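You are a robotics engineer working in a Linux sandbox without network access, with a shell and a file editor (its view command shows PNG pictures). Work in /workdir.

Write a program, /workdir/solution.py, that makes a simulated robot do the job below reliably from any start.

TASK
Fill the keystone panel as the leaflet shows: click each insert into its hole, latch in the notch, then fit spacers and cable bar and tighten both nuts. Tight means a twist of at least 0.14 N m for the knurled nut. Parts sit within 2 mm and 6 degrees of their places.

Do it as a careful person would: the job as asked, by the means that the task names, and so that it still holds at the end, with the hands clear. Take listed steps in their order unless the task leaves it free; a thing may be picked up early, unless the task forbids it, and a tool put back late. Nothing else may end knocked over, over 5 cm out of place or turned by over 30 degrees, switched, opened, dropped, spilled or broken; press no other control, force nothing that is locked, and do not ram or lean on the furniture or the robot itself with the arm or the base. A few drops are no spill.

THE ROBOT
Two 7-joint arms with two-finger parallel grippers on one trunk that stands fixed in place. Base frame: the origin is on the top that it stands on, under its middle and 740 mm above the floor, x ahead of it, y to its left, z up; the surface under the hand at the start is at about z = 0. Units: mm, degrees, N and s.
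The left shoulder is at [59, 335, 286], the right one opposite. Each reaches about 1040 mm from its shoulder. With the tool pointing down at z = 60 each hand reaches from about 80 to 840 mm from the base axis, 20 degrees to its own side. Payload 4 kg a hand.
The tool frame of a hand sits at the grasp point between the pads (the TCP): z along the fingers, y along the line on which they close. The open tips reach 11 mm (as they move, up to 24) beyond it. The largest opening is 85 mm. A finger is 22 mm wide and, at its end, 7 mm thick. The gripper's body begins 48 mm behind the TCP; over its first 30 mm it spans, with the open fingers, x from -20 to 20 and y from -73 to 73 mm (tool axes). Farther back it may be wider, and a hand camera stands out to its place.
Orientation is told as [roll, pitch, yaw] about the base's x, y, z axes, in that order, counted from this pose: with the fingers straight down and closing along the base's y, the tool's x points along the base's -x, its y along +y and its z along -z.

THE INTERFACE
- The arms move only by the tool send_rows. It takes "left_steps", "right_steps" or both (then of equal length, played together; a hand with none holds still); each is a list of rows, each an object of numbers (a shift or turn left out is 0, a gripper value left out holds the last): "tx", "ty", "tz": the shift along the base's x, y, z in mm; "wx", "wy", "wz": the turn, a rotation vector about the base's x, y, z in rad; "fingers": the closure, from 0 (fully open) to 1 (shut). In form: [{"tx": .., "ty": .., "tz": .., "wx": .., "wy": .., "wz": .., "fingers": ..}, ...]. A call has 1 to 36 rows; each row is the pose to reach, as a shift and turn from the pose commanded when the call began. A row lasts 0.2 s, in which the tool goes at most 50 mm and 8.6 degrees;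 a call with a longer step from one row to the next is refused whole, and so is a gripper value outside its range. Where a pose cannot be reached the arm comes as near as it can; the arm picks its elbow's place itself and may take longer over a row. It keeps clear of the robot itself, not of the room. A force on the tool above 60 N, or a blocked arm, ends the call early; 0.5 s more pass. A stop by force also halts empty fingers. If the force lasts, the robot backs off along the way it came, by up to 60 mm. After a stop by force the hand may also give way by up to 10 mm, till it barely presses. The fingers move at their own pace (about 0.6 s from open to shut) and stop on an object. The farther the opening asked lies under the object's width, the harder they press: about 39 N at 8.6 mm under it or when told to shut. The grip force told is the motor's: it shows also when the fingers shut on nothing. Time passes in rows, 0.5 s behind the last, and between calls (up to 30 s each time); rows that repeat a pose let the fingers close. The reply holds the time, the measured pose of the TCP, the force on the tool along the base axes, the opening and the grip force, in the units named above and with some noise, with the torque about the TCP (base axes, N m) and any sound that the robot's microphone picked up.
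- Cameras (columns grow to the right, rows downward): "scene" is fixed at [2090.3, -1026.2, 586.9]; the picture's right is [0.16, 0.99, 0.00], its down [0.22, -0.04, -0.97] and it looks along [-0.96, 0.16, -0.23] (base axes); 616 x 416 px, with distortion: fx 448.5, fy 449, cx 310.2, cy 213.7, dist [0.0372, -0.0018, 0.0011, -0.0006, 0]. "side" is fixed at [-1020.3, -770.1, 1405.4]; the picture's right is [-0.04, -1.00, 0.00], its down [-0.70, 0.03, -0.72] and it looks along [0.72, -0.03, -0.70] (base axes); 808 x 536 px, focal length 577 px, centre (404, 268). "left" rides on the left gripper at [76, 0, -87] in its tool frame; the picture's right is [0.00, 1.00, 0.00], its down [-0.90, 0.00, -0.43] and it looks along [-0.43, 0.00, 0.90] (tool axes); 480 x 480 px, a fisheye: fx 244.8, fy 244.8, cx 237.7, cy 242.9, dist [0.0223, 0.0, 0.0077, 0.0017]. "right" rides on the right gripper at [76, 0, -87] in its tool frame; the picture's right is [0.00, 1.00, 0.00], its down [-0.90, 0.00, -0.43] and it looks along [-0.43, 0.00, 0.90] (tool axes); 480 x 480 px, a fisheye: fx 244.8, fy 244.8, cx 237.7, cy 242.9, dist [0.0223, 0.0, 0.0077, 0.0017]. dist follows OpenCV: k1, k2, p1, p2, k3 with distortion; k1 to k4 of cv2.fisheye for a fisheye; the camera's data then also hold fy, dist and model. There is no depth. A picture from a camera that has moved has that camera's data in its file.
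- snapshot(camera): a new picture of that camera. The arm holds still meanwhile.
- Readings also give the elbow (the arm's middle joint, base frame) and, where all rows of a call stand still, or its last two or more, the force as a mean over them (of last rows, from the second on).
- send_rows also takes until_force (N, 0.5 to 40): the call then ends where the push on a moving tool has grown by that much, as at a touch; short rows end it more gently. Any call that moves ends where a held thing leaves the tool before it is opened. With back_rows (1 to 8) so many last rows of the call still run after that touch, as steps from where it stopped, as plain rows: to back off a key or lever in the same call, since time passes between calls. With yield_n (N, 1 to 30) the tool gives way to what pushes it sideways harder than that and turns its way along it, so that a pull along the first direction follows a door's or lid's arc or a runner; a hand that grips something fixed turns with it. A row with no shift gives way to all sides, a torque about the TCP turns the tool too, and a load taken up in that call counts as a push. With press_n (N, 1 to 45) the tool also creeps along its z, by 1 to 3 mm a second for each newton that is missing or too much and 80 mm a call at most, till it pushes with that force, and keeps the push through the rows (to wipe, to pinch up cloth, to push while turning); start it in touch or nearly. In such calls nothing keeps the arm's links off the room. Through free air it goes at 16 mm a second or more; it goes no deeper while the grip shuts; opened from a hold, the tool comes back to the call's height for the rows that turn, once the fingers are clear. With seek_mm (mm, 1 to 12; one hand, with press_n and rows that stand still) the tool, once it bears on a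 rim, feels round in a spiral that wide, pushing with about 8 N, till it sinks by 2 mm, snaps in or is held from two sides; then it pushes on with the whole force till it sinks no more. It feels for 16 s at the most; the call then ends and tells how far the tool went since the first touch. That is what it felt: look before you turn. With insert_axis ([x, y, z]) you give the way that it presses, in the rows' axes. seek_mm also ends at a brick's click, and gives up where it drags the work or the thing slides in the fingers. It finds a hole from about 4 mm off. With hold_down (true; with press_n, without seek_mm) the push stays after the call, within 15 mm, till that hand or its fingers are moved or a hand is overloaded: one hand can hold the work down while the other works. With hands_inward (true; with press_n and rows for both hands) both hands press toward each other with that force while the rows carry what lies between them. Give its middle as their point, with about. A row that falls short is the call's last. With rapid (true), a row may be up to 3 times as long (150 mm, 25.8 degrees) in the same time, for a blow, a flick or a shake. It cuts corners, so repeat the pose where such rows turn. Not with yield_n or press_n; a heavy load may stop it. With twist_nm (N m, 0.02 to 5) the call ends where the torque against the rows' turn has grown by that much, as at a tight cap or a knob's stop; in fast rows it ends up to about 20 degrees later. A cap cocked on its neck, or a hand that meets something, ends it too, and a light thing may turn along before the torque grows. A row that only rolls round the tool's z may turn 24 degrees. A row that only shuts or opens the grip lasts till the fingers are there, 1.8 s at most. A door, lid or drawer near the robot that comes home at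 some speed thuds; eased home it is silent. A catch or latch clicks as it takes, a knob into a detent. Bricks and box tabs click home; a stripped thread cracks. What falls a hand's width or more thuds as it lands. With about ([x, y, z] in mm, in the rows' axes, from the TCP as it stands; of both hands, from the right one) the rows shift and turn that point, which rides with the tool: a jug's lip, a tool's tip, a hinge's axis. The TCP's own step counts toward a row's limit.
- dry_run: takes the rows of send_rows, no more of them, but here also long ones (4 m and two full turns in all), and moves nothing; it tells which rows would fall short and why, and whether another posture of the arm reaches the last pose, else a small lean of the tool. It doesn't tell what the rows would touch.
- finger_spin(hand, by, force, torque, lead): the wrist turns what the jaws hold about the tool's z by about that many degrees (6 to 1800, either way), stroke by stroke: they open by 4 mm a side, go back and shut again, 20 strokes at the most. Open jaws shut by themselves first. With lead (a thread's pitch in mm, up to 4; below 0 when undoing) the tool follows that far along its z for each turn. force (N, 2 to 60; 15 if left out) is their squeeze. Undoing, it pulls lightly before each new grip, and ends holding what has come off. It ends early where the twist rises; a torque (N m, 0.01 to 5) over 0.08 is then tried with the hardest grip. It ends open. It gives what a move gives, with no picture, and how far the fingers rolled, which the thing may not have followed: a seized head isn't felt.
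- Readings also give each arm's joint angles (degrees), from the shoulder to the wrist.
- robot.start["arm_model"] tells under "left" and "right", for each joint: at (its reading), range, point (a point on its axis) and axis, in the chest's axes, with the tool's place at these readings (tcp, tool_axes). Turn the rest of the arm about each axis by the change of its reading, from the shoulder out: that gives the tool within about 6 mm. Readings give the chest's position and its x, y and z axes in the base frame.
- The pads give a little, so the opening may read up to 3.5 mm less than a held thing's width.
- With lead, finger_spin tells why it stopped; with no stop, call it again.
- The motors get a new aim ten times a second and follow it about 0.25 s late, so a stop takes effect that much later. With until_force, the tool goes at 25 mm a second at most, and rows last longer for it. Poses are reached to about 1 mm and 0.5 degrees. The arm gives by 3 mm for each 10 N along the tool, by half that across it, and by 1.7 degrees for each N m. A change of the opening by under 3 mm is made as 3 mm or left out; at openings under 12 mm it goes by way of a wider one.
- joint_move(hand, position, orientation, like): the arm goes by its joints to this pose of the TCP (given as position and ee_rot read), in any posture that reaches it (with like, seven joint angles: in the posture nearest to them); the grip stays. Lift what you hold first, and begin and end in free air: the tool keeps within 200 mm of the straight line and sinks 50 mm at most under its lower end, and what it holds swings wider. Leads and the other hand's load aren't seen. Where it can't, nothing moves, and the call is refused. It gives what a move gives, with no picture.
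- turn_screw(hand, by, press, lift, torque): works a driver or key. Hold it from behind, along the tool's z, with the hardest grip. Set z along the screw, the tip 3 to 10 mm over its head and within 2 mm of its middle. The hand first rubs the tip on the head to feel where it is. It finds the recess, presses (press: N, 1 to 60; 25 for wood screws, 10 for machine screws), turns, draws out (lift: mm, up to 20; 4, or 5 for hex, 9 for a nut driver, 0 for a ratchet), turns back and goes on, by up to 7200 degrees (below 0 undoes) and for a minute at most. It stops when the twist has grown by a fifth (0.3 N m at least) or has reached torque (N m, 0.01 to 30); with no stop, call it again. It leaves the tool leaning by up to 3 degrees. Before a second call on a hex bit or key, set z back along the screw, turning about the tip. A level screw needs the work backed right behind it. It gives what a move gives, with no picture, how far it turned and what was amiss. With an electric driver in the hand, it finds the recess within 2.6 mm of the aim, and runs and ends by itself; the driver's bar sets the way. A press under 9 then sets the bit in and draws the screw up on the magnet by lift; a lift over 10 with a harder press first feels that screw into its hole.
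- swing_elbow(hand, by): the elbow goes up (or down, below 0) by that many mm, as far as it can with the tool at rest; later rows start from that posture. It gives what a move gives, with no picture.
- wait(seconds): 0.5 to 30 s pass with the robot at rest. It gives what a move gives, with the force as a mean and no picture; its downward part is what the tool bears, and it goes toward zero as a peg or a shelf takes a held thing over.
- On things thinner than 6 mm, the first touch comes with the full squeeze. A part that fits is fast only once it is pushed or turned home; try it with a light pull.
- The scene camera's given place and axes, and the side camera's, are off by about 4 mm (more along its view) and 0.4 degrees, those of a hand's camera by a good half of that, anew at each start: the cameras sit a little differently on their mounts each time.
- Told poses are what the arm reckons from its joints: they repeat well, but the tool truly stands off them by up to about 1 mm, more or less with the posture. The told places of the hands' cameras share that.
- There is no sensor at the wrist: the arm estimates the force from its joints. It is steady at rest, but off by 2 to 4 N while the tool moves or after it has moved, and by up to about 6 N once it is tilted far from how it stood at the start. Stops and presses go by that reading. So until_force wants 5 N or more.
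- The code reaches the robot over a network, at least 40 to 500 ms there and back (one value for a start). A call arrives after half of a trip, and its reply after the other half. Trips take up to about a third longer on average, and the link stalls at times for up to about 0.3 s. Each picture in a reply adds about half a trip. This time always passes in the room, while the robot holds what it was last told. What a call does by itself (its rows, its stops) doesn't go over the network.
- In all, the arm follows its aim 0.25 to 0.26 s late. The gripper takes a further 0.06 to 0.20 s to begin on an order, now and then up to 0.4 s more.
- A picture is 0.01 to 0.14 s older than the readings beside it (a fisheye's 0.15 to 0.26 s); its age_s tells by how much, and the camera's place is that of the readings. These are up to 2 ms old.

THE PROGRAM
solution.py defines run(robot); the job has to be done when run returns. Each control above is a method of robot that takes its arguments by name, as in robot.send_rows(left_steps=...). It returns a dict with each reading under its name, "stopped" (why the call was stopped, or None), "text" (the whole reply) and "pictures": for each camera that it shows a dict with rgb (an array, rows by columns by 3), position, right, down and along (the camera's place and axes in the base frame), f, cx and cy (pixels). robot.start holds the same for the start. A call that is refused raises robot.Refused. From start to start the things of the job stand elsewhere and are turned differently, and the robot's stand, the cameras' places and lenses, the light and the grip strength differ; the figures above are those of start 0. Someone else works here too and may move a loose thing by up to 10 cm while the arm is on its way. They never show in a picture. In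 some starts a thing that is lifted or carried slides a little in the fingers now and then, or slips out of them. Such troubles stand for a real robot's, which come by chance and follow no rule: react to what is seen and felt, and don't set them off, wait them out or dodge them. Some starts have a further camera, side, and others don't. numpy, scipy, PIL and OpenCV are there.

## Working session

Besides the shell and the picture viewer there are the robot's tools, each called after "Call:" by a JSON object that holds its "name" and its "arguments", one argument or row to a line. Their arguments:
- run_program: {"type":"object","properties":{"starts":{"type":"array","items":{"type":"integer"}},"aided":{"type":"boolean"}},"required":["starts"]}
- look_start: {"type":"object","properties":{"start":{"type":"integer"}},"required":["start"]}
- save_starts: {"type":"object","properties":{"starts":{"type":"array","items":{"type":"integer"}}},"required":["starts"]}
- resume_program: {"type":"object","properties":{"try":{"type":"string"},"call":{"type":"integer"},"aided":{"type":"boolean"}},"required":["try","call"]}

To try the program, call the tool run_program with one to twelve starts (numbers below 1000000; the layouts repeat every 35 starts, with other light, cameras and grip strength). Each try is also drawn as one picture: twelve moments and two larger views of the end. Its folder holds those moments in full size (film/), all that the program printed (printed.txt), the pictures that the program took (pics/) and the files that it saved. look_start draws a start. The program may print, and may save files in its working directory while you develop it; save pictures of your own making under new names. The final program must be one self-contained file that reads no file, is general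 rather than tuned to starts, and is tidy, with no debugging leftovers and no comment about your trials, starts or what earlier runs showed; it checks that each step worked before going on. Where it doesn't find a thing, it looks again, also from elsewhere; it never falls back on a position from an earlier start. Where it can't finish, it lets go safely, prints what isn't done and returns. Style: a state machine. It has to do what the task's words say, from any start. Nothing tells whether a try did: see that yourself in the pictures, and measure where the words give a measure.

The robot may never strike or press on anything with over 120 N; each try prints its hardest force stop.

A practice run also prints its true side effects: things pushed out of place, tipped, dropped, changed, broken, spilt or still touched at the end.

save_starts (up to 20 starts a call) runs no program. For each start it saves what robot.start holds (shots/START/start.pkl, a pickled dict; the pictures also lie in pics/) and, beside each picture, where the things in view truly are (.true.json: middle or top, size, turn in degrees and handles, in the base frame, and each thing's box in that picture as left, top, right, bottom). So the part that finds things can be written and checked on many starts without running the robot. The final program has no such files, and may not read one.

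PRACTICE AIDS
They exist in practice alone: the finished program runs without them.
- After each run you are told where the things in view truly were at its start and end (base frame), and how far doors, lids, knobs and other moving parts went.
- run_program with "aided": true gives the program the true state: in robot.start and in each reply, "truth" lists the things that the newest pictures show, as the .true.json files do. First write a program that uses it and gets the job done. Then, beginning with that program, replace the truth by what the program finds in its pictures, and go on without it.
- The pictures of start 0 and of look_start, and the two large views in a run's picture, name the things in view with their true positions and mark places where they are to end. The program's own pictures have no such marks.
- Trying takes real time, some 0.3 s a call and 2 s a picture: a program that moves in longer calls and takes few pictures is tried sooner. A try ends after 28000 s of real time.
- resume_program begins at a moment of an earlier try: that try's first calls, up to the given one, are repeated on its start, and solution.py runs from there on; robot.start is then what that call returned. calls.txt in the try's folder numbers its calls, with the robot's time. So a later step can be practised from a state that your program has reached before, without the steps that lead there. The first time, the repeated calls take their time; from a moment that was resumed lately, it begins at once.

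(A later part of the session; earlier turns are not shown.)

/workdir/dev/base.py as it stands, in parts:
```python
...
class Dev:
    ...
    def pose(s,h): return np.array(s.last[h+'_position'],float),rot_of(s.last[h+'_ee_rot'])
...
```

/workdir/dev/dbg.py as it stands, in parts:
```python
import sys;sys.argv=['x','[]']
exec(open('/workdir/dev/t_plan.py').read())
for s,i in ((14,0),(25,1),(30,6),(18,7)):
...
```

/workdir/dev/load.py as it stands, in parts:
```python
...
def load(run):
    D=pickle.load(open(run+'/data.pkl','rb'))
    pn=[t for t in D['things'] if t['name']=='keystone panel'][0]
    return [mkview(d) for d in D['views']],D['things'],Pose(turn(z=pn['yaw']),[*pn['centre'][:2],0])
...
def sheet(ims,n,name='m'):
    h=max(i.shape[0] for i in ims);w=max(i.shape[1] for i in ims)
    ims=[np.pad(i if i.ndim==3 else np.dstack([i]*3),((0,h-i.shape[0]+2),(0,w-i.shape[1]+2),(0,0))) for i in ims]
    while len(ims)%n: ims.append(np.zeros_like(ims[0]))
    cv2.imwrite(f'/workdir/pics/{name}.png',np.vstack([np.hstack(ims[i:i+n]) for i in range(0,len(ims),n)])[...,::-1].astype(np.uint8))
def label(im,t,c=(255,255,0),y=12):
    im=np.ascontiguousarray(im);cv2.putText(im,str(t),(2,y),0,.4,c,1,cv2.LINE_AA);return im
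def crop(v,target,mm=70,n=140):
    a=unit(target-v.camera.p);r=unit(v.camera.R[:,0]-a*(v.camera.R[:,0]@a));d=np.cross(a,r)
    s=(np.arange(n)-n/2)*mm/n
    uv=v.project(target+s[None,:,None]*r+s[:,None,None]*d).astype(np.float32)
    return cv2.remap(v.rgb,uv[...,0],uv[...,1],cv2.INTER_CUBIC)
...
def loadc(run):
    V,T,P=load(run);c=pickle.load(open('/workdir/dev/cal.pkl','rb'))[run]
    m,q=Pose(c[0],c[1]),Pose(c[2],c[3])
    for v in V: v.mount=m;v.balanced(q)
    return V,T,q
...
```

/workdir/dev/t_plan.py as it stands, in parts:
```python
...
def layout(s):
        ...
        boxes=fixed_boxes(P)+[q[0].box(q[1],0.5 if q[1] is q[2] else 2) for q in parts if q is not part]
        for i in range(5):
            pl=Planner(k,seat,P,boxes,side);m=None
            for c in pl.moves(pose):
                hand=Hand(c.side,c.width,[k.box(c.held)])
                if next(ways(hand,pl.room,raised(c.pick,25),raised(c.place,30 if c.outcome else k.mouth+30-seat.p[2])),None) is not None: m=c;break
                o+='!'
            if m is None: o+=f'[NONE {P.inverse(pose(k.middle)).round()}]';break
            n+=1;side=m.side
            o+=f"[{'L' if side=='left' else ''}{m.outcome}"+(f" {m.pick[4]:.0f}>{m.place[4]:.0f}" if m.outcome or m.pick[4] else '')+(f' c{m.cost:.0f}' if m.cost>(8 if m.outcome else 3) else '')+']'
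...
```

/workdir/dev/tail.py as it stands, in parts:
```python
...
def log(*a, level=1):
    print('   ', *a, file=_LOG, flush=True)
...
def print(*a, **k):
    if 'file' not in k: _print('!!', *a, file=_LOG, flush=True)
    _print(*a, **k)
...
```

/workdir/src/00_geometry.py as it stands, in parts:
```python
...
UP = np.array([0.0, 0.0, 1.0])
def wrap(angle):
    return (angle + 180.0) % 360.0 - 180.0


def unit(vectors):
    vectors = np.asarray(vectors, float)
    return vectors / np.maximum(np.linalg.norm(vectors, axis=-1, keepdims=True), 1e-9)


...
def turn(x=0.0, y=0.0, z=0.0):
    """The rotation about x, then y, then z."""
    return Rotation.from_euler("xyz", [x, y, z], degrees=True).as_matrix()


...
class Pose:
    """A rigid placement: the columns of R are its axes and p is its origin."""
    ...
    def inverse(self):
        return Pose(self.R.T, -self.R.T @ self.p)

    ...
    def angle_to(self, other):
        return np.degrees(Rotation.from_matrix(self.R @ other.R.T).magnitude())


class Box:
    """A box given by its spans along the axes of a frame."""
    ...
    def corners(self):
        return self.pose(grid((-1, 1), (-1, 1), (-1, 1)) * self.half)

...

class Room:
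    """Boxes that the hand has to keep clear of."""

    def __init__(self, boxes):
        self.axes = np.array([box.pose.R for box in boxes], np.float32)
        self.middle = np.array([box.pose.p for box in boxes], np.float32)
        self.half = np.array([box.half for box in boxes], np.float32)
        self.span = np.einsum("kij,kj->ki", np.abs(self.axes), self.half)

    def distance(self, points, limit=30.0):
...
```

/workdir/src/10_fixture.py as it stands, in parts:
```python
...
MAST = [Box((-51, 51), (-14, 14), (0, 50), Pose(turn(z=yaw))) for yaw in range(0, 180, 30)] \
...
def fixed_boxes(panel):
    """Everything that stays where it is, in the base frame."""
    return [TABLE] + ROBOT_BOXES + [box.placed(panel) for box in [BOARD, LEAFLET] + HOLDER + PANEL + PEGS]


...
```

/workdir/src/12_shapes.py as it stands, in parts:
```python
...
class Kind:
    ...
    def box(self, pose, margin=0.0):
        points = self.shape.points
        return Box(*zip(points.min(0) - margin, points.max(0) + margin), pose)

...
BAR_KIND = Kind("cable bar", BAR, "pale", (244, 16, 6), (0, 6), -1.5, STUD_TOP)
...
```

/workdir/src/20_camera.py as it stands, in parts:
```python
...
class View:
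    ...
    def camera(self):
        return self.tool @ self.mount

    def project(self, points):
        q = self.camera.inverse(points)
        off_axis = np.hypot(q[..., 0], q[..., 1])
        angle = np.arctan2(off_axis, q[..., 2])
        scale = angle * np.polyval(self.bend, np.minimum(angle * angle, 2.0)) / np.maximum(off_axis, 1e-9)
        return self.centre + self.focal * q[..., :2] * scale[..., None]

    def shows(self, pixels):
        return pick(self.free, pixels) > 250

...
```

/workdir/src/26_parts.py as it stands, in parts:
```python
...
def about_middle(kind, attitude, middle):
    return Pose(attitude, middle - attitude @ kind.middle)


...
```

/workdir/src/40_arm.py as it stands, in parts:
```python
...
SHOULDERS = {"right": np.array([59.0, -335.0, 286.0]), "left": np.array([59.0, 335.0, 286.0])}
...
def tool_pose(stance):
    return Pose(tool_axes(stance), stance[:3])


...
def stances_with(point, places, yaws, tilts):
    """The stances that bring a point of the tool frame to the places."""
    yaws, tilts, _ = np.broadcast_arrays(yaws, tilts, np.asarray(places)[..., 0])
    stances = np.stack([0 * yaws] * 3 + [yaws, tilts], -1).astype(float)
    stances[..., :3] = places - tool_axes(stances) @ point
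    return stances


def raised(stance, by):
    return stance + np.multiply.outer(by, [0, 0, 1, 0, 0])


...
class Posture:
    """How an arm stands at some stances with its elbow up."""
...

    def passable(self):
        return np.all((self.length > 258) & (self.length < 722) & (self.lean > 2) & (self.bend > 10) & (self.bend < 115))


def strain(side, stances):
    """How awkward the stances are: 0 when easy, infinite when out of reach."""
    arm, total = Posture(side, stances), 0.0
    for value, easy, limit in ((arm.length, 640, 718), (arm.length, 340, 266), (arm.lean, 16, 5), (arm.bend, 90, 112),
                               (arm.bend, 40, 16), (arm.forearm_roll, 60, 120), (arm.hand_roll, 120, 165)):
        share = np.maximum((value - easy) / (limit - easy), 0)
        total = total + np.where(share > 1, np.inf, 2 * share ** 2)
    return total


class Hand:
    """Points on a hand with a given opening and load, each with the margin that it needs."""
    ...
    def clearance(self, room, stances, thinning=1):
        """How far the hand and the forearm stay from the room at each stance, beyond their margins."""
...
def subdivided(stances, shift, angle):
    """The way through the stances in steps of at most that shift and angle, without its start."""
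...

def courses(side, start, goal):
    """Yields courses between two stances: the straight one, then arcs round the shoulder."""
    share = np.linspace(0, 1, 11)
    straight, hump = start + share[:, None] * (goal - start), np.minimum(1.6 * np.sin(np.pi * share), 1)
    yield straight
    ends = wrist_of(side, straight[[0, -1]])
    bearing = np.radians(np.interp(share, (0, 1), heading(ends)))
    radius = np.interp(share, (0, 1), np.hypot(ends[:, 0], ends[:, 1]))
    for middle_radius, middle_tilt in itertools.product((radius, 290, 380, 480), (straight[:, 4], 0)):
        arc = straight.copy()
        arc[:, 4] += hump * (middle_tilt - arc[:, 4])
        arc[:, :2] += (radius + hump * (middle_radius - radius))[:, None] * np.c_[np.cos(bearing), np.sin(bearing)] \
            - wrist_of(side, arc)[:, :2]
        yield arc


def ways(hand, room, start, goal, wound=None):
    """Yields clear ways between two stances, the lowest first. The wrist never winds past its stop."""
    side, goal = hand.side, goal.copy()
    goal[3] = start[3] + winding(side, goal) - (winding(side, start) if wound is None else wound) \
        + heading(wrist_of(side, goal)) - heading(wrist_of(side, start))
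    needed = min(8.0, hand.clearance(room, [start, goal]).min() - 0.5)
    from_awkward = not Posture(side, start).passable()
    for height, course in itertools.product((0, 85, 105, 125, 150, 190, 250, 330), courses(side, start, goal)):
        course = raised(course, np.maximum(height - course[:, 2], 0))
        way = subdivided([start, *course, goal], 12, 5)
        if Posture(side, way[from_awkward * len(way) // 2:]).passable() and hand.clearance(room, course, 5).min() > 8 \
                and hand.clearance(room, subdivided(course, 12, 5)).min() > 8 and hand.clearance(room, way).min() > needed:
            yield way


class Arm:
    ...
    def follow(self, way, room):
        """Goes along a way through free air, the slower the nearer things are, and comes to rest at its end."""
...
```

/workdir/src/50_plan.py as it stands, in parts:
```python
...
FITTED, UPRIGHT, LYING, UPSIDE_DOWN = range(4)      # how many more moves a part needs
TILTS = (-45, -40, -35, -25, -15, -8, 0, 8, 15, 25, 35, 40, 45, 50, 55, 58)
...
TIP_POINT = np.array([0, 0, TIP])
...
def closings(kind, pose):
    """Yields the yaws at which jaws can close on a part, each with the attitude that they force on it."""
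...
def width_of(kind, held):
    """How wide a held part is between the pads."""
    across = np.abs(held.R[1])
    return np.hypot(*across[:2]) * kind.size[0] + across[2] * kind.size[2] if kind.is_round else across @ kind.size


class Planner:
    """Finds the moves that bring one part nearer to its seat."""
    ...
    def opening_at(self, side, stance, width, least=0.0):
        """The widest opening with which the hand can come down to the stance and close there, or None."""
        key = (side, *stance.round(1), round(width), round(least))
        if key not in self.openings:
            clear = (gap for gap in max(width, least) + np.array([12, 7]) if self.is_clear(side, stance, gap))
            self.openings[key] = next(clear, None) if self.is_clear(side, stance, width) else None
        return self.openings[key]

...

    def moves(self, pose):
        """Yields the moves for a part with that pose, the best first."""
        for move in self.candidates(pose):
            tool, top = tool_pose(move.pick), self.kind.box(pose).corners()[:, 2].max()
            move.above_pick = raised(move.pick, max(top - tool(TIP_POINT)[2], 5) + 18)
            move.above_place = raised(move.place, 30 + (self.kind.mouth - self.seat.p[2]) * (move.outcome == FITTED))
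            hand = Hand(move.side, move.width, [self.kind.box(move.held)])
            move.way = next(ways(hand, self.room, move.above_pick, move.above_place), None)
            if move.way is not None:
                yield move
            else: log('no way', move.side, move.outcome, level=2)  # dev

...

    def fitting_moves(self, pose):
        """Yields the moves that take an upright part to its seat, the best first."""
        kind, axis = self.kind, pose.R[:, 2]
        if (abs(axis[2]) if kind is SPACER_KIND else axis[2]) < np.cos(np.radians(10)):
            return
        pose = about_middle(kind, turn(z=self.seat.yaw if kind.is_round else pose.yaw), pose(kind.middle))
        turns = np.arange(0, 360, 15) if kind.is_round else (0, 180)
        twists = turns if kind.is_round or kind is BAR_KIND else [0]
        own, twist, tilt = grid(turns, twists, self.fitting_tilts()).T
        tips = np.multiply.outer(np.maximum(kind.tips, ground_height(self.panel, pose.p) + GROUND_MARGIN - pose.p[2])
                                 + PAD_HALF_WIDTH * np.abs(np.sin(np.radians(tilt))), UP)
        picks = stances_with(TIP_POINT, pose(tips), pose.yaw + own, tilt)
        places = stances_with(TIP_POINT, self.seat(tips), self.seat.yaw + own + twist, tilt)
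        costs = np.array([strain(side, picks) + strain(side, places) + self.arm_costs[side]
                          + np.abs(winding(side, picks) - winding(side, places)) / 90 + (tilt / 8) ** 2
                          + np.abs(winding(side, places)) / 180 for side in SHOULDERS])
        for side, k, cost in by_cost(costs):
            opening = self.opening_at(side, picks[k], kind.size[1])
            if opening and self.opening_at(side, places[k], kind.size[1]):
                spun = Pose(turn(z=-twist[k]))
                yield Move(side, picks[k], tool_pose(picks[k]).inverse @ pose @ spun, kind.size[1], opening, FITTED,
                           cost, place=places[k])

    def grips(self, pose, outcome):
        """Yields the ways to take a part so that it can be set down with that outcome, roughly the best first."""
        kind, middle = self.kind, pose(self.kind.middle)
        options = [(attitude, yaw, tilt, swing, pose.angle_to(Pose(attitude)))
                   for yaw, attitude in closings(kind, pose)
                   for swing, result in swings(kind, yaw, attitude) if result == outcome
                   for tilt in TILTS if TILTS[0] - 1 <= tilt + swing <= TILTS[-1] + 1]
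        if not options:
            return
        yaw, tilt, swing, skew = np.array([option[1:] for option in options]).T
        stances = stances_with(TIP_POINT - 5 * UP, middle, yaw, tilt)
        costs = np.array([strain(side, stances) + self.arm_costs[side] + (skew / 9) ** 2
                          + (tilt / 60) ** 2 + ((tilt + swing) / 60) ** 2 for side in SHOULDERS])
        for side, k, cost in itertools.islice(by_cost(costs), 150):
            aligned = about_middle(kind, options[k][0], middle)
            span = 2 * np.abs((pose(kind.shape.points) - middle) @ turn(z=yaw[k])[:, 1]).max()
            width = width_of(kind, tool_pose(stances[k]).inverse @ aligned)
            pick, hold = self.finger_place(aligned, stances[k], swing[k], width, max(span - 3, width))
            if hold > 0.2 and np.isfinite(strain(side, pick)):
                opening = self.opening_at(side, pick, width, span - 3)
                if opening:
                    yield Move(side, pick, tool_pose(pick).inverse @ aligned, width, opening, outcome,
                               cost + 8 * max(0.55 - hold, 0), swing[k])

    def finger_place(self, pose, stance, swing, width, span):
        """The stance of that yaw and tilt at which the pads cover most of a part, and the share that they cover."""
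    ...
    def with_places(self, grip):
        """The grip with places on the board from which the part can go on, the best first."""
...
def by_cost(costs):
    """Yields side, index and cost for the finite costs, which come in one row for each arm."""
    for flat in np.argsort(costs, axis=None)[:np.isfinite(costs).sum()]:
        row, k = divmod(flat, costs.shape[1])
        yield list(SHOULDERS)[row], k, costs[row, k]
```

Call:
{"name": "run_program", "arguments": {
  "starts": [21],
  "aided": true
}}

```text
start 21: the program ran to its end; ended at 21 s after 29 calls; force stops 0; side effects: none; picture: runs/018_start21/film.png
truly, at the start (base frame, mm): bar spacer middle [626.0, 26.0, 34.0], turned -9.0 degrees; bar spacer middle [733.0, -183.0, 20.0], turned 16.0 degrees; cable bar middle [470.0, 36.0, 26.0], turned 0.0 degrees; panel jack middle [519.0, -153.0, 9.0], turned 6.0 degrees; panel jack middle [273.0, -192.0, 9.0], turned -158.0 degrees; panel jack middle [330.0, -26.0, 31.0], turned 12.0 degrees; coax coupler middle [498.0, -26.0, 31.0], turned -5.0 degrees; panel jack middle [575.0, -11.0, 23.0], turned -28.0 degrees; panel jack middle [732.0, -1.0, 23.0], turned -115.0 degrees; panel jack middle [206.0, -187.0, 9.0], turned -22.0 degrees; blanking insert middle [200.0, -3.0, 23.0], turned -176.0 degrees; knurled nut middle [813.0, -111.0, 8.0], turned 117.0 degrees; knurled nut middle [690.0, -130.0, 22.0], turned -126.0 degrees; keystone panel leaflet middle [474.0, 189.0, 133.0], turned 4.0 degrees; keystone panel middle [470.0, -100.0, 41.0], turned 0.0 degrees; panel work board middle [470.0, -38.0, 14.0], turned 0.0 degrees
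truly, at the end (base frame, mm): bar spacer middle [626.0, 26.0, 34.0], turned -9.0 degrees; bar spacer middle [733.0, -183.0, 20.0], turned 16.0 degrees; cable bar middle [470.0, 36.0, 26.0], turned 0.0 degrees; panel jack middle [519.0, -153.0, 9.0], turned 6.0 degrees; panel jack middle [273.0, -192.0, 9.0], turned -158.0 degrees; panel jack middle [330.0, -26.0, 31.0], turned 12.0 degrees; coax coupler middle [498.0, -26.0, 31.0], turned -5.0 degrees; panel jack middle [575.0, -11.0, 23.0], turned -28.0 degrees; panel jack middle [732.0, -1.0, 23.0], turned -115.0 degrees; panel jack middle [206.0, -187.0, 9.0], turned -22.0 degrees; blanking insert middle [200.0, -3.0, 23.0], turned -176.0 degrees; knurled nut middle [813.0, -111.0, 8.0], turned 117.0 degrees; knurled nut middle [690.0, -130.0, 22.0], turned -126.0 degrees; keystone panel middle [470.0, -100.0, 41.0], turned 0.0 degrees; panel work board middle [470.0, -38.0, 14.0], turned 0.0 degrees
start [115 -30  71 101  28  90 133]
lifted [115 -29  69  95  27  95 134]
jm [20 -1 10 94  0 87 91] [ 367. -278.  380.  -79.   -0.] 7.1 None clock: 7.1
left_position: [360.9, 105.3, 347.8]
left_ee_rot: [0.0, 0.1, 0.0]
left_ft_force: [0.0, -0.1, 0.0]
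left_torque: [0.0, 0.0, 0.01]
left_finger_gap: 85.1
left_grasp_force: 0.1
left_joint angles: [16.9, 10.3, -24.0, 88.6, 4.2, 82.1, 138.9]
left_elbow: [131.0, 315.2, 699.9]
right_position: [367
tilted [ -6  18  24  96 -41  92 128] [ 190. -350.  686.]
back [20 10 19 92 -3 79 90] [ 132.1 -309.8  700.1]
swing [20 10 19 92 -3 79 90] [ 132.1 -309.8  700.1] 17.7 None clock: 17.7
left_position: [377.4, 653.1, 310.2]
left_ee_rot: [0.0, 0.0, 115.1]
left_ft_force: [0.3, -1.2, 0.4]
left_torque: [0.19, 0.0, -0.02]
left_finger_gap: 85.1
left_grasp_force: 0.0
left_joint a
swing [20 10 19 92 -3 79 90] [ 132.1 -309.8  700.1] 18.6 None clock: 18.6
left_position: [377.4, 653.1, 310.3]
left_ee_rot: [0.0, 0.0, 115.1]
left_ft_force: [0.3, -1.2, 0.4]
left_torque: [0.2, 0.01, -0.02]
left_finger_gap: 85.1
left_grasp_force: 0.0
left_joint a
near r240 z120 14 right hand would fall short: row 11, 12 (row 11: the arm would meet the robot's body; short by 34.0 mm and 8.0 degrees; another posture of the arm reaches the last pose)
near r200 z200 15 every row is in reach
near r160 z250 15 every row is in reach
near r130 z300 16 every row is in reach
near r200 z300 15 every row is in reach
low r250 15 right hand would fall short: row 13, 14, 15 (row 13: the arm would meet the robot's body; short by 31.0 mm and 7.0 degrees; another posture of the arm reaches the last pose)
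low r265 15 right hand would fall short: row 13, 14, 15 (row 13: the arm would meet the robot's body; short by 45.0 mm and 10.0 degrees; another posture of the arm reaches the last pose)
low r280 15 right hand would fall short: row 13, 14, 15 (row 13: the arm would meet the robot's body; short by 52.0 mm and 11.0 degrees; another posture of the arm reaches the last pose)
wind 150 5 every row is in reach
wind 150 tilt 7 every row is in reach
wind 165 6 every row is in reach
wind 165 tilt 7 every row is in reach
wind 175 7 every row is in reach
wind 175 tilt 8 every row is in reach
wind 190 7 every row is in reach
wind 190 tilt 8 every row is in reach
wind 210 8 every row is in reach
wind 210 tilt 9 every row is in reach
```

```bash
cd /workdir && ls runs | grep 015 | tr '\n' ' ' && cat dev/mast.py && python - <<'E'
exec(open('/workdir/dev/load.py').read())
V,T,P=loadc('/workdir/runs/015_start49')
c=np.array([60,-330,20.])
good=[v for v in V if v.shows(v.project(c+[45,0,-20]))]
good.sort(key=lambda v:np.linalg.norm(v.camera.p-c))
ims=[]
for v in good[:6]:
    im=crop(v,c+[20,0,30],260,400);eye=v.camera.p;target=c+[20,0,30];mm=260;n=400
    a=unit(target-eye);r=unit(v.camera.R[:,0]-a*(v.camera.R[:,0]@a));d=np.cross(a,r);L=np.linalg.norm(target-eye)
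    for z in (0,60,120):
        ang=np.radians(np.arange(0,360,6));pts=np.c_[60+45*np.cos(ang),-330+45*np.sin(ang),z+0*ang];q=pts-eye;q=q*(L/(q@a))[:,None]
        for x,y in np.c_[q@r,q@d]*n/mm+n/2: cv2.circle(im,(int(x),int(y)),1,(255,0,0),-1)
    ims.append(label(im,v.camera.p.round()))
sheet(ims,3)
E
```

```text
015_start100 015_start104 015_start74 015_start76 015_start77 015_start80 015_start84 015_start86 015_start90 015_start92 015_start94 015_start95 exec(open('dev/load.py').read())
import json
ims=[]
for s,c in ((7,'scene'),(14,'scene'),(7,'side'),(14,'side'),(3,'scene'),(3,'side')):
    f=f'shots/{s}/pics/000_{c}'
    if not os.path.exists(f+'.png'): continue
    im=cv2.imread(f+'.png')[...,::-1];d=pickle.load(open(f'shots/{s}/start.pkl','rb'))['pictures'][c]
    cam=told_camera(d)
    def pr(p):
        q=cam.inverse(p);return q[...,:2]/q[...,2:]*d['f']+[d['cx'],d['cy']]
    u=pr(np.array([0,0,120.]));k=5
    M=np.array([[k,0,220-k*u[0]],[0,k,220-k*u[1]]]);im=cv2.warpAffine(im,M,(440,440),flags=cv2.INTER_CUBIC)
    for z in range(0,301,50):
        for p in pr(np.array([[0,0,z],[50,0,z]],float))@M[:,:2].T+M[:,2]: cv2.circle(im,(int(p[0]),int(p[1])),2,(0,255,0),-1)
    ims.append(label(im,(s,c)))
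sheet(ims,3)Traceback (most recent call last):
  File "<stdin>", line 2, in <module>
  File "<string>", line 30, in loadc
  File "<string>", line 12, in load
FileNotFoundError: [Errno 2] No such file or directory: '/workdir/runs/015_start49/data.pkl'
```

View /workdir/pics/m.png

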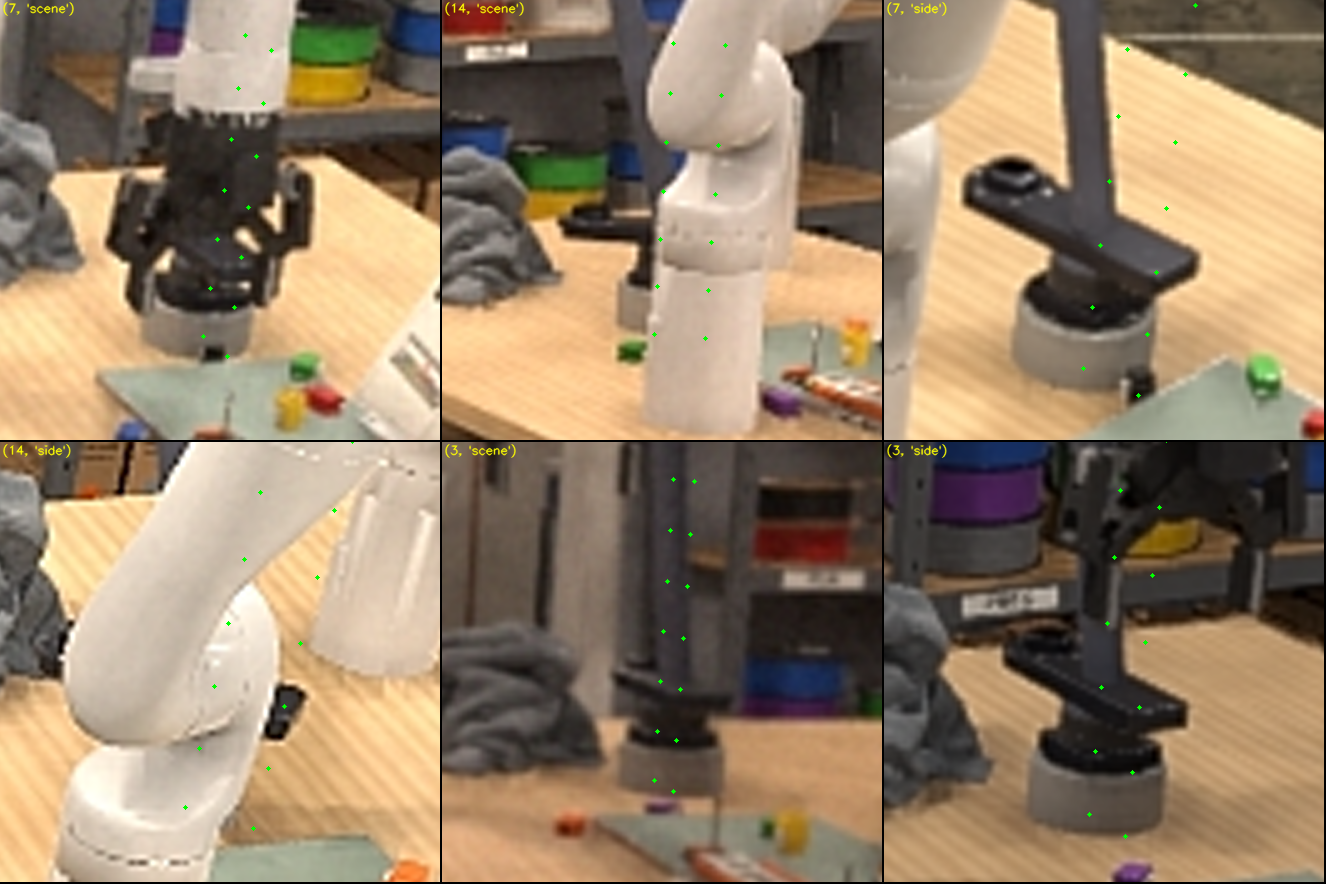

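```bash
cd /workdir && python - <<'E'
exec(open('/workdir/dev/load.py').read())
V,T,P=loadc('/workdir/runs/015_start84')
c=np.array([60,-330,20.])
good=[v for v in V if v.shows(v.project(c+[45,0,-20]))]
good.sort(key=lambda v:np.linalg.norm(v.camera.p-c))
ims=[]
for v in good[:12:2]:
    im=crop(v,c+[20,0,30],260,330);eye=v.camera.p;target=c+[20,0,30];mm=260;n=330
    a=unit(target-eye);r=unit(v.camera.R[:,0]-a*(v.camera.R[:,0]@a));d=np.cross(a,r);L=np.linalg.norm(target-eye)
    for z in (0,120):
        ang=np.radians(np.arange(0,360,6));pts=np.c_[60+46*np.cos(ang),-330+46*np.sin(ang),z+0*ang];q=pts-eye;q=q*(L/(q@a))[:,None]
        for x,y in np.c_[q@r,q@d]*n/mm+n/2: cv2.circle(im,(int(x),int(y)),1,(255,0,0),-1)
    ims.append(label(im,v.camera.p.round()))
sheet(ims,3)
E
```

```text
(no output)
```

View /workdir/pics/m.png

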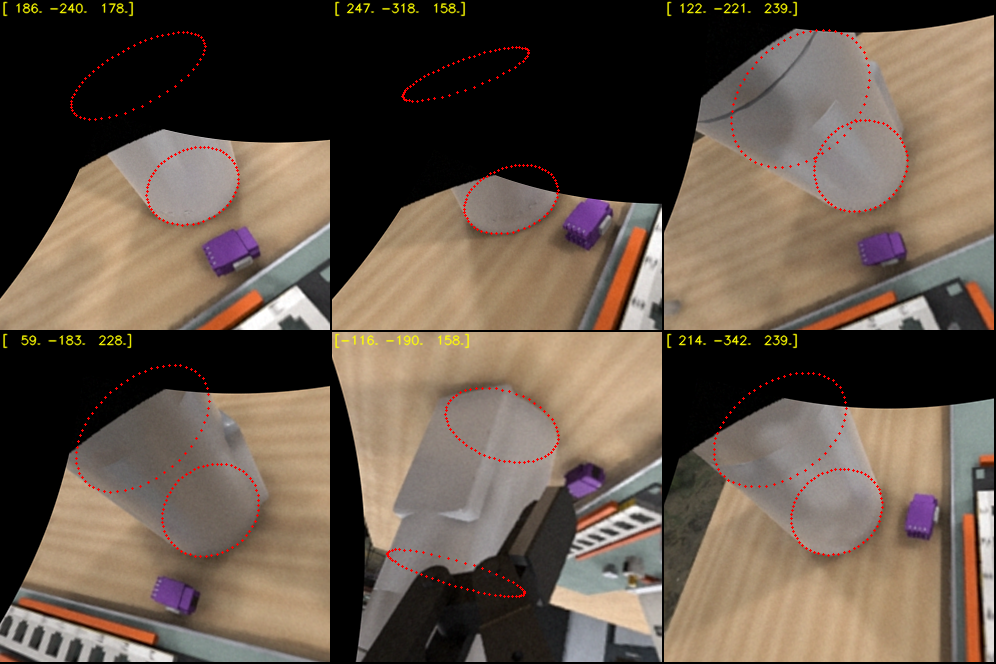

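```bash
cd /workdir
python - <<'E'
import re
def sub(f,a,b,n=1):
    s=open(f).read(); assert a in s,(f,a); open(f,'w').write(s.replace(a,b,n))
f='src/10_fixture.py'
sub(f,'''MAST = [Box((-51, 51), (-14, 14), (0, 50), Pose(turn(z=yaw))) for yaw in range(0, 180, 30)] \\
    + [Box((-25, 25), (-25, 25), (50, 92)), Box((-105, 74), (-24, 24), (92, 115)), Box((-150, 22), (-20, 20), (115, 900))]
ROBOT_BOXES = MAST + [Box((10, 110), (280 * side, 380 * side), (0, 340)) for side in (-1, 1)]
''','''MAST = pillar(0, 0, 51, (0, 50)) + [Box((-25, 25), (-25, 25), (50, 92)), Box((-105, 74), (-24, 24), (92, 115)),
                                    Box((-150, 22), (-20, 20), (115, 900))]
PEDESTALS = [box for y in (-330, 330) for box in pillar(60, y, 46, (0, 230))
             + [Box((-5, 60), (y - 35, y + 35), (0, 115)), Box((5, 115), (y - 55, y + 55), (230, 345))]]
ROBOT_BOXES = MAST + PEDESTALS
''')
sub('src/00_geometry.py','''class Room:
''','''def pillar(x, y, radius, zs):
    """Boxes that make up an upright cylinder."""
    return [Box((-radius, radius), (-0.27 * radius, 0.27 * radius), zs, Pose(turn(z=yaw), (x, y, 0)))
            for yaw in range(0, 180, 30)]


class Room:
''')
f='src/40_arm.py'
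sub(f,'''    def passable(self):
        return np.all((self.length > 258) & (self.length < 722) & (self.lean > 2) & (self.bend > 10) & (self.bend < 115))
''','''    def passable(self, least_lean):
        return np.all((self.length > 258) & (self.length < 722) & (self.lean > least_lean)
                      & (self.bend > 10) & (self.bend < 115))
''')
sub(f,'(arm.hand_roll, 120, 165)):','(arm.hand_roll, 120, 181)):')
sub(f,'''def courses(side, start, goal):
    """Yields courses between two stances: the straight one, then arcs round the shoulder."""''','''def courses(side, start, goal, radii):
    """Yields courses between two stances: the straight one, then arcs round the shoulder."""''')
sub(f,'itertools.product((radius, 290, 380, 480), (straight[:, 4], 0))','itertools.product((radius, *radii), (straight[:, 4], 0))')
sub(f,'''    from_awkward = not Posture(side, start).passable()
    for height, course in itertools.product((0, 85, 105, 125, 150, 190, 250, 330), courses(side, start, goal)):
        course = raised(course, np.maximum(height - course[:, 2], 0))
        way = subdivided([start, *course, goal], 12, 5)
        if Posture(side, way[from_awkward * len(way) // 2:]).passable() and hand.clearance(room, course, 5).min() > 8 \\
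                and hand.clearance(room, subdivided(course, 12, 5)).min() > 8 and hand.clearance(room, way).min() > needed:
            yield way
''','''    from_awkward = not Posture(side, start).passable(2)
    for least_lean, radii in ((2, (290, 380, 480)), (-25, (230, 190))):
        for height, course in itertools.product((0, 85, 105, 125, 150, 190, 250, 330), courses(side, start, goal, radii)):
            course = raised(course, np.maximum(height - course[:, 2], 0))
            way = subdivided([start, *course, goal], 12, 5)
            if Posture(side, way[from_awkward * len(way) // 2:]).passable(least_lean) \\
                    and hand.clearance(room, course, 5).min() > 8 \\
                    and hand.clearance(room, subdivided(course, 12, 5)).min() > 8 \\
                    and hand.clearance(room, way).min() > needed:
                yield way
''')
f='src/50_plan.py'
s=open(f).read()
a=s.index('    def moves(self, pose):');b=s.index('    def fitting_moves(self, pose):')
s=s[:a]+'''    def moves(self, pose, outcomes):
        """Yields moves with one of the outcomes for a part with that pose, the best first.

        Each has a clear way, and leaves the part where a move with a better outcome can follow.
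        """
        for move in self.candidates(pose, outcomes):
            tool, top = tool_pose(move.pick), self.kind.box(pose).corners()[:, 2].max()
            move.above_pick = raised(move.pick, max(top - tool(TIP_POINT)[2], 5) + 18)
            move.above_place = raised(move.place, 30 + (self.kind.mouth - self.seat.p[2]) * (move.outcome == FITTED))
            hand = Hand(move.side, move.width, [self.kind.box(move.held)])
            move.way = next(ways(hand, self.room, move.above_pick, move.above_place), None)
            if move.way is None: log('no way', move.side, move.outcome, level=2)  # dev
            if move.way is not None and (move.outcome == FITTED or next(
                    self.moves(tool_pose(move.place) @ move.held, [move.outcome - 1]), None)):
                yield move

    def candidates(self, pose, outcomes):
        if FITTED in outcomes:
            yield from itertools.islice(self.fitting_moves(pose), 8)
        grips = [grip for outcome in set(outcomes) - {FITTED} if self.kind is not BAR_KIND
                 for grip in itertools.islice(self.grips(pose, outcome), 8)]
        for grip in sorted(grips, key=lambda grip: grip.cost + 5 * grip.outcome):
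            yield from self.with_places(grip)[:3]

'''+s[b:]
s=s.replace('itertools.islice(by_cost(costs), 150)','itertools.islice(by_cost(costs), 400)')
open(f,'w').write(s)
f='dev/t_plan.py'
s=open(f).read()
a=s.index("        for i in range(5):");b=s.index("            if m is None")
s=s[:a]+'''        rest=4
        for i in range(5):
            pl=Planner(k,seat,P,boxes,side);t1=time.time()
            m=next(pl.moves(pose,range(rest)),None)
            if time.time()-t1>4: o+=f'<{time.time()-t1:.0f}s>'
'''+s[b:].replace("n+=1;side=m.side","n+=1;side=m.side;rest=m.outcome")
open(f,'w').write(s)
E
(python dev/t_plan.py "[14,24,7]" > /tmp/a.txt 2>&1 & python dev/t_plan.py "[25,30,5]" > /tmp/b.txt 2>&1; wait; cat /tmp/a.txt /tmp/b.txt)
```

```text
14: blu<12s>[2 -25>-25 c10][1 -45>45 c17][L0 c8] gre<4s>[L2 -8>-8][1 -35>55 c8][L0 c8] yel[L0] coa[L0] ora[NONE [-85. -60.   8.]] red[2 -15>-15][1 -40>50 c14][L0 c9] pur[2 -8>-8 c9][1 -40>50 c10][0 -13>-13 c5] bla[2 8>8][1 -45>45 c9][0 -13>-13 c4] spa[1 -25>-25 c9][L0 c8] spa[0 -7>-7 c4] cab[L0 c8] nut[1 -8>-8][L0 c8] nut[L1 8>8 c11][0 c6] 25 37s
24: blu<4s>[2 -25>-25][1 -45>45 c16][L0 c9] gre<4s>[L2 0>0][L1 -35>55 c12][L0] yel[L0 7>7 c3] coa[0 -13>-13 c6] ora[1 -35>55 c9][0 -7>-7] red[1 -40>50 c9][0 -7>-7] bla[2 -25>-25][1 -45>45][0 -7>-7] spa[1 -8>-8 c11][L0 7>7 c9] spa[0 -7>-7] cab[0 -7>-7] nut[1 0>0 c13][L0 c9] nut 22 17s
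7: blu[1 -40>50][0 -7>-7] gre[2 -8>-8][1 -40>50][0 -7>-7] yel[0 -7>-7] coa ora[2 -8>-8][1 -40>50] red[1 -40>50] pur[2 0>0][1 -40>50] bla[NONE [-307.   88.   11.]] spa[0 -7>-7] spa[0 7>7] cab nut nut 20 13s
25: blu[2 0>0 c8][1 -35>55 c16][L0 c9] gre<8s>[L2 -8>-8 c9][1 -40>50 c10][L0 7>7 c9] yel[L0 7>7 c3] coa[0 -13>-13 c6] ora[2 0>0][1 -40>50][0 -7>-7] red[L1 -15>-15 c16][0 -7>-7 c4] pur[1 -40>50][0 -7>-7] bla[1 -45>45 c8][0 -7>-7] spa[L0 13>13 c12] spa cab[0 -7>-7] nut[1 0>0 c13][L0 c9] nut[1 -15>-15] 24 19s
30: blu[1 -35>55 c13][L0 c8] gre[L2 -15>-15][L1 -40>50 c8][L0] yel[L0] coa[L0] ora<10s>[L2 -8>-8][1 -40>50 c8][0 -7>-7 c3] red[2 55>55 c11][1 -40>50][0 -7>-7] pur[2 -45>-45 c18][1 -40>50][0 -7>-7] bla[1 -45>45 c8][0 -7>-7] spa[1 0>0 c11][L0 c8] spa[0 -7>-7 c3] cab[0 -7>-7 c3] nut[1 -8>-8 c10][L0 c8] nut[1 -15>-15] 26 24s
5: blu[1 -40>50] gre[2 -15>-15][1 -40>50] yel coa ora[1 -40>50] red[2 -8>-8][1 -40>50] pur[2 8>-18][1 -40>50] bla[2 -15>-15][1 -40>50] spa[0 13>13 c6] spa[0 7>7] cab nut[L0 c8] nut 23 11s
```

```bash
cd /workdir && cat > dev/dbg.py <<'E'
import sys
exec(open('/workdir/dev/t_plan.py').read().split("if __name__")[0])
def probe(s,i):
    P,parts=layout(s);k,pose,seat=parts[i]
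    boxes=fixed_boxes(P)+[q[0].box(q[2] if j<i else q[1],1) for j,q in enumerate(parts) if j!=i]
    pl=Planner(k,seat,P,boxes,'right');m=pose(k.middle);print(k.name,m,pose.R.round(2).tolist())
    for side in SHOULDERS:
      for yaw,att in closings(k,pose):
        row=''
        for tilt in TILTS+(65,72):
            st=stances_with(TIP_POINT-5*UP,m,yaw,tilt);al=about_middle(k,att,m)
            span=2*np.abs((pose(k.shape.points)-m)@turn(z=yaw)[:,1]).max();w=width_of(k,tool_pose(st).inverse@al)
            if not np.isfinite(strain(side,st)): row+='  . ';continue
            pick,hold=pl.finger_place(al,st,0,w,max(span-3,w))
            if hold<=0.2: row+='  h ';continue
            row+=f' {int(hold*100):2d}' +('+' if pl.opening_at(side,pick,w,span-3) else 'x')
        if any(c.isdigit() for c in row) or 'h' in row: print(side[0],f'{wrap(yaw):4.0f} sk{pose.angle_to(Pose(att)):3.0f}',row)
print(TILTS)
probe(14,4);probe(7,7)
E
python dev/dbg.py
```

```text
(-45, -40, -35, -25, -15, -8, 0, 8, 15, 25, 35, 40, 45, 50, 55, 58)
orange jack [ 124.  -279.     8.3] [[-0.0, -0.79, 0.62], [0.0, -0.62, -0.79], [1.0, 0.0, 0.0]]
r -142 sk  0  56x 52x 56x  .   .   .   .   .   .   .   .   .   .   .   .   .   .  64x
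r -127 sk 15  56x 52x 56x  .   .   .   .   .   .   .   .   .   .   .   .   .   .  64x
r -112 sk 30  56x 52x 52x  .   .   .   .   .   .   .   .   .   .   .   .   .   .  60x
r  -97 sk 45   h   h   .   .   .   .   .   .   .   .   .   .   .   .   .   .  46x 51x
r  -82 sk 30   h   h   .   .   .   .   .   .   .   .   .   .   .   .   .   .   h   h 
r  -67 sk 15   h   .   .   .   .   .   .   .   .   .   .   .   .   .   h   h   h   h 
r  -52 sk  0   .   .   .   .   .   .   .   .   .   .   .   .   .   h   h   h   h   h 
r  -37 sk 15   .   .   .   .   .   .   .   .   .   .   .   .   h   h   h   h   h   h 
r  -22 sk 30   .   .   .   .   .   .   .   .   .   .   .   .   h   h   h   h   h   h 
r   -7 sk 45   .   .   .   .   .   .   .   .   .   .   .   h   h   h   h   h   h   h 
r    8 sk 30   .   .   .   .   .   .   .   .   .   .   .   h  36x 40x 44x 48x 56x 56x
r   23 sk 15   .   .   .   .   .   .   .   .   .   .  52x 52x 56x 52x 52x 56x 56x 64x
r   38 sk  0   .   .   .   .   .   .   .   .   .   .  56x 52x 56x 52x 52x 56x 56x 64x
r   53 sk 15   .   .   .   .   .   .   .   .   .   .  56x 52x 56x 52x 52x 56x 56x 64x
r   68 sk 30   .   .   .   .   .   .   .   .   .   .  52x 52x 56x 52x 52x 56x 56x 64x
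r   83 sk 45   .   .   .   .   .   .   .   .   .   .   .   h   h   h   h   h  56x 56x
r   98 sk 30   .   .   .   .   .   .   .   .   .   .   .   h   h   h   h   h   h   h 
r  113 sk 15   .   .   .   .   .   .   .   .   .   .   .   .   h   h   h   h   h   h 
r  128 sk  0   .   .   .   .   .   .   .   .   .   .   .   .   .   h   h   h   h   h 
r  143 sk 15   h   .   .   .   .   .   .   .   .   .   .   .   .   .   h   h   h   h 
r  158 sk 30   h   .   .   .   .   .   .   .   .   .   .   .   .   .   .   h   h   h 
r  173 sk 45   h   h   .   .   .   .   .   .   .   .   .   .   .   .   .   .   h  22x
r -172 sk 30  36x  h   .   .   .   .   .   .   .   .   .   .   .   .   .   .  48x 44x
r -157 sk 15  56x 52x 52x  .   .   .   .   .   .   .   .   .   .   .   .   .   .  60x
l -142 sk  0  56x 52x 56x 60x 64x 80x 80x 80x 64x 60x  .   .   .   .   .   .   .   . 
l -127 sk 15  56x 52x 56x 60x 64x 80x 80x 80x 64x  .   .   .   .   .   .   .   .   . 
l -112 sk 30   .  52x 52x 48x 52x 64x 64x 64x 56x  .   .   .   .   .   .   .   .   . 
l  -97 sk 45   .   .   .   .  35x  h   h   h  24x  .   .   .   .   .   .   .   .   . 
l  -82 sk 30   .   .   .   .   h   h   h   h   h   .   .   .   .   .   .   .   .   . 
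l  -67 sk 15   .   .   .   .   h   h   h   h   h   .   .   .   .   .   .   .   .   . 
l  -52 sk  0   h   h   h   h   h   h   h   h   h   .   .   .   .   .   .   .   .   . 
l  -37 sk 15   h   h   h   h   h   h   h   h   h   .   .   .   .   .   .   .   .   . 
l  -22 sk 30   h   h   h   h   h   h   h   h   h   h   .   .   .   .   .   .   .   . 
l   -7 sk 45   h   h   h   h   h   h   h   h   h   h   h   h   h   .   .   .   .   . 
l    8 sk 30  40x 40x 40x 36x 40x 36x 36x 32x 32x 24x 24x  h  36x 40x 44x 48x 56x 56x
l   23 sk 15   .  52x 52x 52x 52x 64x 64x 64x 60x 48x 52x 52x 56x 52x 52x 56x 56x 64x
l   38 sk  0   .   .   .  60x 64x 80x 80x 80x 64x 60x 56x 52x 56x 52x 52x 56x 56x 64x
l   53 sk 15   .   .   .   .  64x 80x 80x 80x 64x 60x 56x 52x 56x 52x 52x 56x 56x 64x
l   68 sk 30   .   .   .   .  56x 64x 64x 64x 52x 48x 52x 52x  .   .   .   .   .   . 
l   83 sk 45   .   .   .   .   h   h   h   h  32x  .   .   .   .   .   .   .   .   . 
l   98 sk 30   .   .   .   .   h   h   h   h   h   .   .   .   .   .   .   .   .   . 
l  113 sk 15   .   .   .   .   h   h   h   h   h   .   .   .   .   .   .   .   .   . 
l  128 sk  0   .   .   .   .   h   h   h   h   h   h   h   h   h   h   .   .   .   . 
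l  143 sk 15   .   .   .   .   h   h   h   h   h   h   h   h   h   h   h   h   h   h 
l  158 sk 30   .   .   .   h   h   h   h   h   h   h   h   h   h   h   h   h   h   h 
l  173 sk 45   h   h   h   h   h   h   h   h   h   h   h   h   h   h   h   h   h  22x
l -172 sk 30  36x  h  24x 24x 32x 32x 36x 36x 40x 36x 40x 40x 40x 40x 40x 36x 48x  . 
l -157 sk 15  56x 52x 52x 48x 60x 64x 64x 64x 52x 52x 52x 52x  .   .   .   .   .   . 
blanking insert [ 63. -12.  11.] [[-0.77, 0.64, -0.0], [0.64, 0.77, 0.0], [0.0, 0.0, -1.0]]
r   50 sk  0   .   .   .   .   .   .   h   h   h   h   h   h   h   h   h   h   h   h 
r   65 sk 15   .   .   .   .   .   .   h   h   h   h   h   h   h   h   h   h   h   h 
r   80 sk 30   .   .   .   .   .   .   h   h   h   h   h   h   h   h   h   h   h   . 
r   95 sk 45   .   .   .   .   .   .   h   h   h   h   h   h   h   h   h   h   h   . 
r  110 sk 30   .   .   .   .   .   .   h   h   h   h   h   h   h   h   h   h   h   . 
r  125 sk 15   .   .   .   .   .   .   h   h   h   h   h   h   h   h   h   h   h   h 
r  140 sk  0   .   .   .   .   .   .   h   h   h   h   h   h   h   h   h   h   h   h 
r  155 sk 15   h   h   h   h   h   .   h   h   h  24x 28x 46x 33x 33x 40x 40x 44x 51x
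r  170 sk 30  44x 26x  h   h  28x 37x 55x 71x 60x 55x 44x 46x 46x 46x 48x 51x 51x 60x
r -175 sk 45   h   h   h   h   h  28x  h   h   h  26x 35x 46x 46x 46x 48x 51x 51x 60x
r -160 sk 30   h   h   h   h   h   h   h   .   h   h   h   h   h   h   h   h   h   h 
r -145 sk 15   h   h   h   h   h   h   h   .   .   h   .   .   h   h   h   h   h   h 
r -130 sk  0   h   h   h   h   h   h   h   .   .   .   .   .   .   .   .   .   .   h 
r -115 sk 15   h   h   h   h   h   h   h   .   .   .   .   .   .   .   .   .   .   . 
r -100 sk 30   h   h   h   h   h   h   h   .   .   .   .   .   .   .   .   .   .   . 
r  -85 sk 45   h   h   h   h   h   h   h   .   .   .   .   .   .   .   .   .   .   . 
r  -70 sk 30   h   h   h   h   h   h   h   .   .   .   .   .   .   .   .   .   .   . 
r  -55 sk 15   h   h   h   h   h   h   h   .   .   .   .   .   .   .   .   .   .   . 
r  -40 sk  0   h   h   h   h   h   h   h   .   .   .   .   .   .   .   h   h   h   h 
r  -25 sk 15  33x 46x 28x 24x  h   h   h   .   h   h   h   h   h   h   h   h   h   h 
r  -10 sk 30  46x 46x 44x 55x 60x 71x 55x 37x 28x  h   h  26x 44x 35x 46x 44x 42x 51x
r    5 sk 45  46x 46x 35x 26x  h   h   h  28x  h   h   h   h   h  33x 31x 33x 35x 44x
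r   20 sk 30   h   h   h   h   h   .   h   h   h   h   h   h   h   h   h   h   h   h 
r   35 sk 15   h   .   .   h   .   .   h   h   h   h   h   h   h   h   h   h   h   h 
l   50 sk  0   h   h   h   h   h   h   h   .   .   .   .   .   .   .   .   .   h   h 
l   65 sk 15   h   h   h   h   h   h   h   .   .   .   .   .   .   .   .   .   .   . 
l   80 sk 30   h   h   h   h   h   h   h   .   .   .   .   .   .   .   .   .   .   . 
l   95 sk 45   h   h   h   h   h   h   h   .   .   .   .   .   .   .   .   .   .   . 
l  110 sk 30   h   h   h   h   h   h   h   .   .   .   .   .   .   .   .   .   .   . 
l  125 sk 15   h   h   h   h   h   h   h   .   .   .   .   .   .   .   .   .   .   . 
l  140 sk  0   h   h   h   h   h   h   h   .   .   h   h   .   h   h   h   h   h   h 
l  155 sk 15   h   h   h   h   h   h   h   h   h  24x 28x 46x 33x 33x 40x 40x 44x 51x
l  170 sk 30  44x 26x  h   h  28x 37x 55x 71x 60x 55x 44x 46x 46x 46x 48x 51x 51x 60x
l -175 sk 45   h   h   h   h   h  28x  h   h   h  26x 35x 46x 46x 46x 48x 51x 51x 60x
l -160 sk 30   h   h   h   h   h   h   h   h   h   h   h   h   h   h   h   h   h   h 
l -145 sk 15   h   h   h   h   .   .   h   h   h   h   h   h   h   h   h   h   h   h 
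l -130 sk  0   .   .   .   .   .   .   h   h   h   h   h   h   h   h   h   h   h   h 
l -115 sk 15   .   .   .   .   .   .   h   h   h   h   h   h   h   h   h   h   h   . 
l -100 sk 30   .   .   .   .   .   .   h   h   h   h   h   h   h   h   h   h   h   . 
l  -85 sk 45   .   .   .   .   .   .   h   h   h   h   h   h   h   h   h   h   .   . 
l  -70 sk 30   .   .   .   .   .   .   h   h   h   h   h   h   h   h   h   h   h   . 
l  -55 sk 15   .   .   .   .   .   .   h   h   h   h   h   h   h   h   h   h   h   . 
l  -40 sk  0   h   .   h   h   .   .   h   h   h   h   h   h   h   h   h   h   h   h 
l  -25 sk 15  33x 46x 28x 24x  h   h   h   h   h   h   h   h   h   h   h   h   h   h 
l  -10 sk 30  46x 46x 44x 55x 60x 71x 55x 37x 28x  h   h  26x 44x 35x 46x 44x 42x 51x
l    5 sk 45  46x 46x 35x 26x  h   h   h  28x  h   h   h   h   h  33x 31x 33x 35x 44x
l   20 sk 30   h   h   h   h   h   h   h   h   h   h   h   h   h   h   h   h   h   h 
l   35 sk 15   h   h   h   h   h   h   h   .   .   h   h   h   h   h   h   h   h   h 
```

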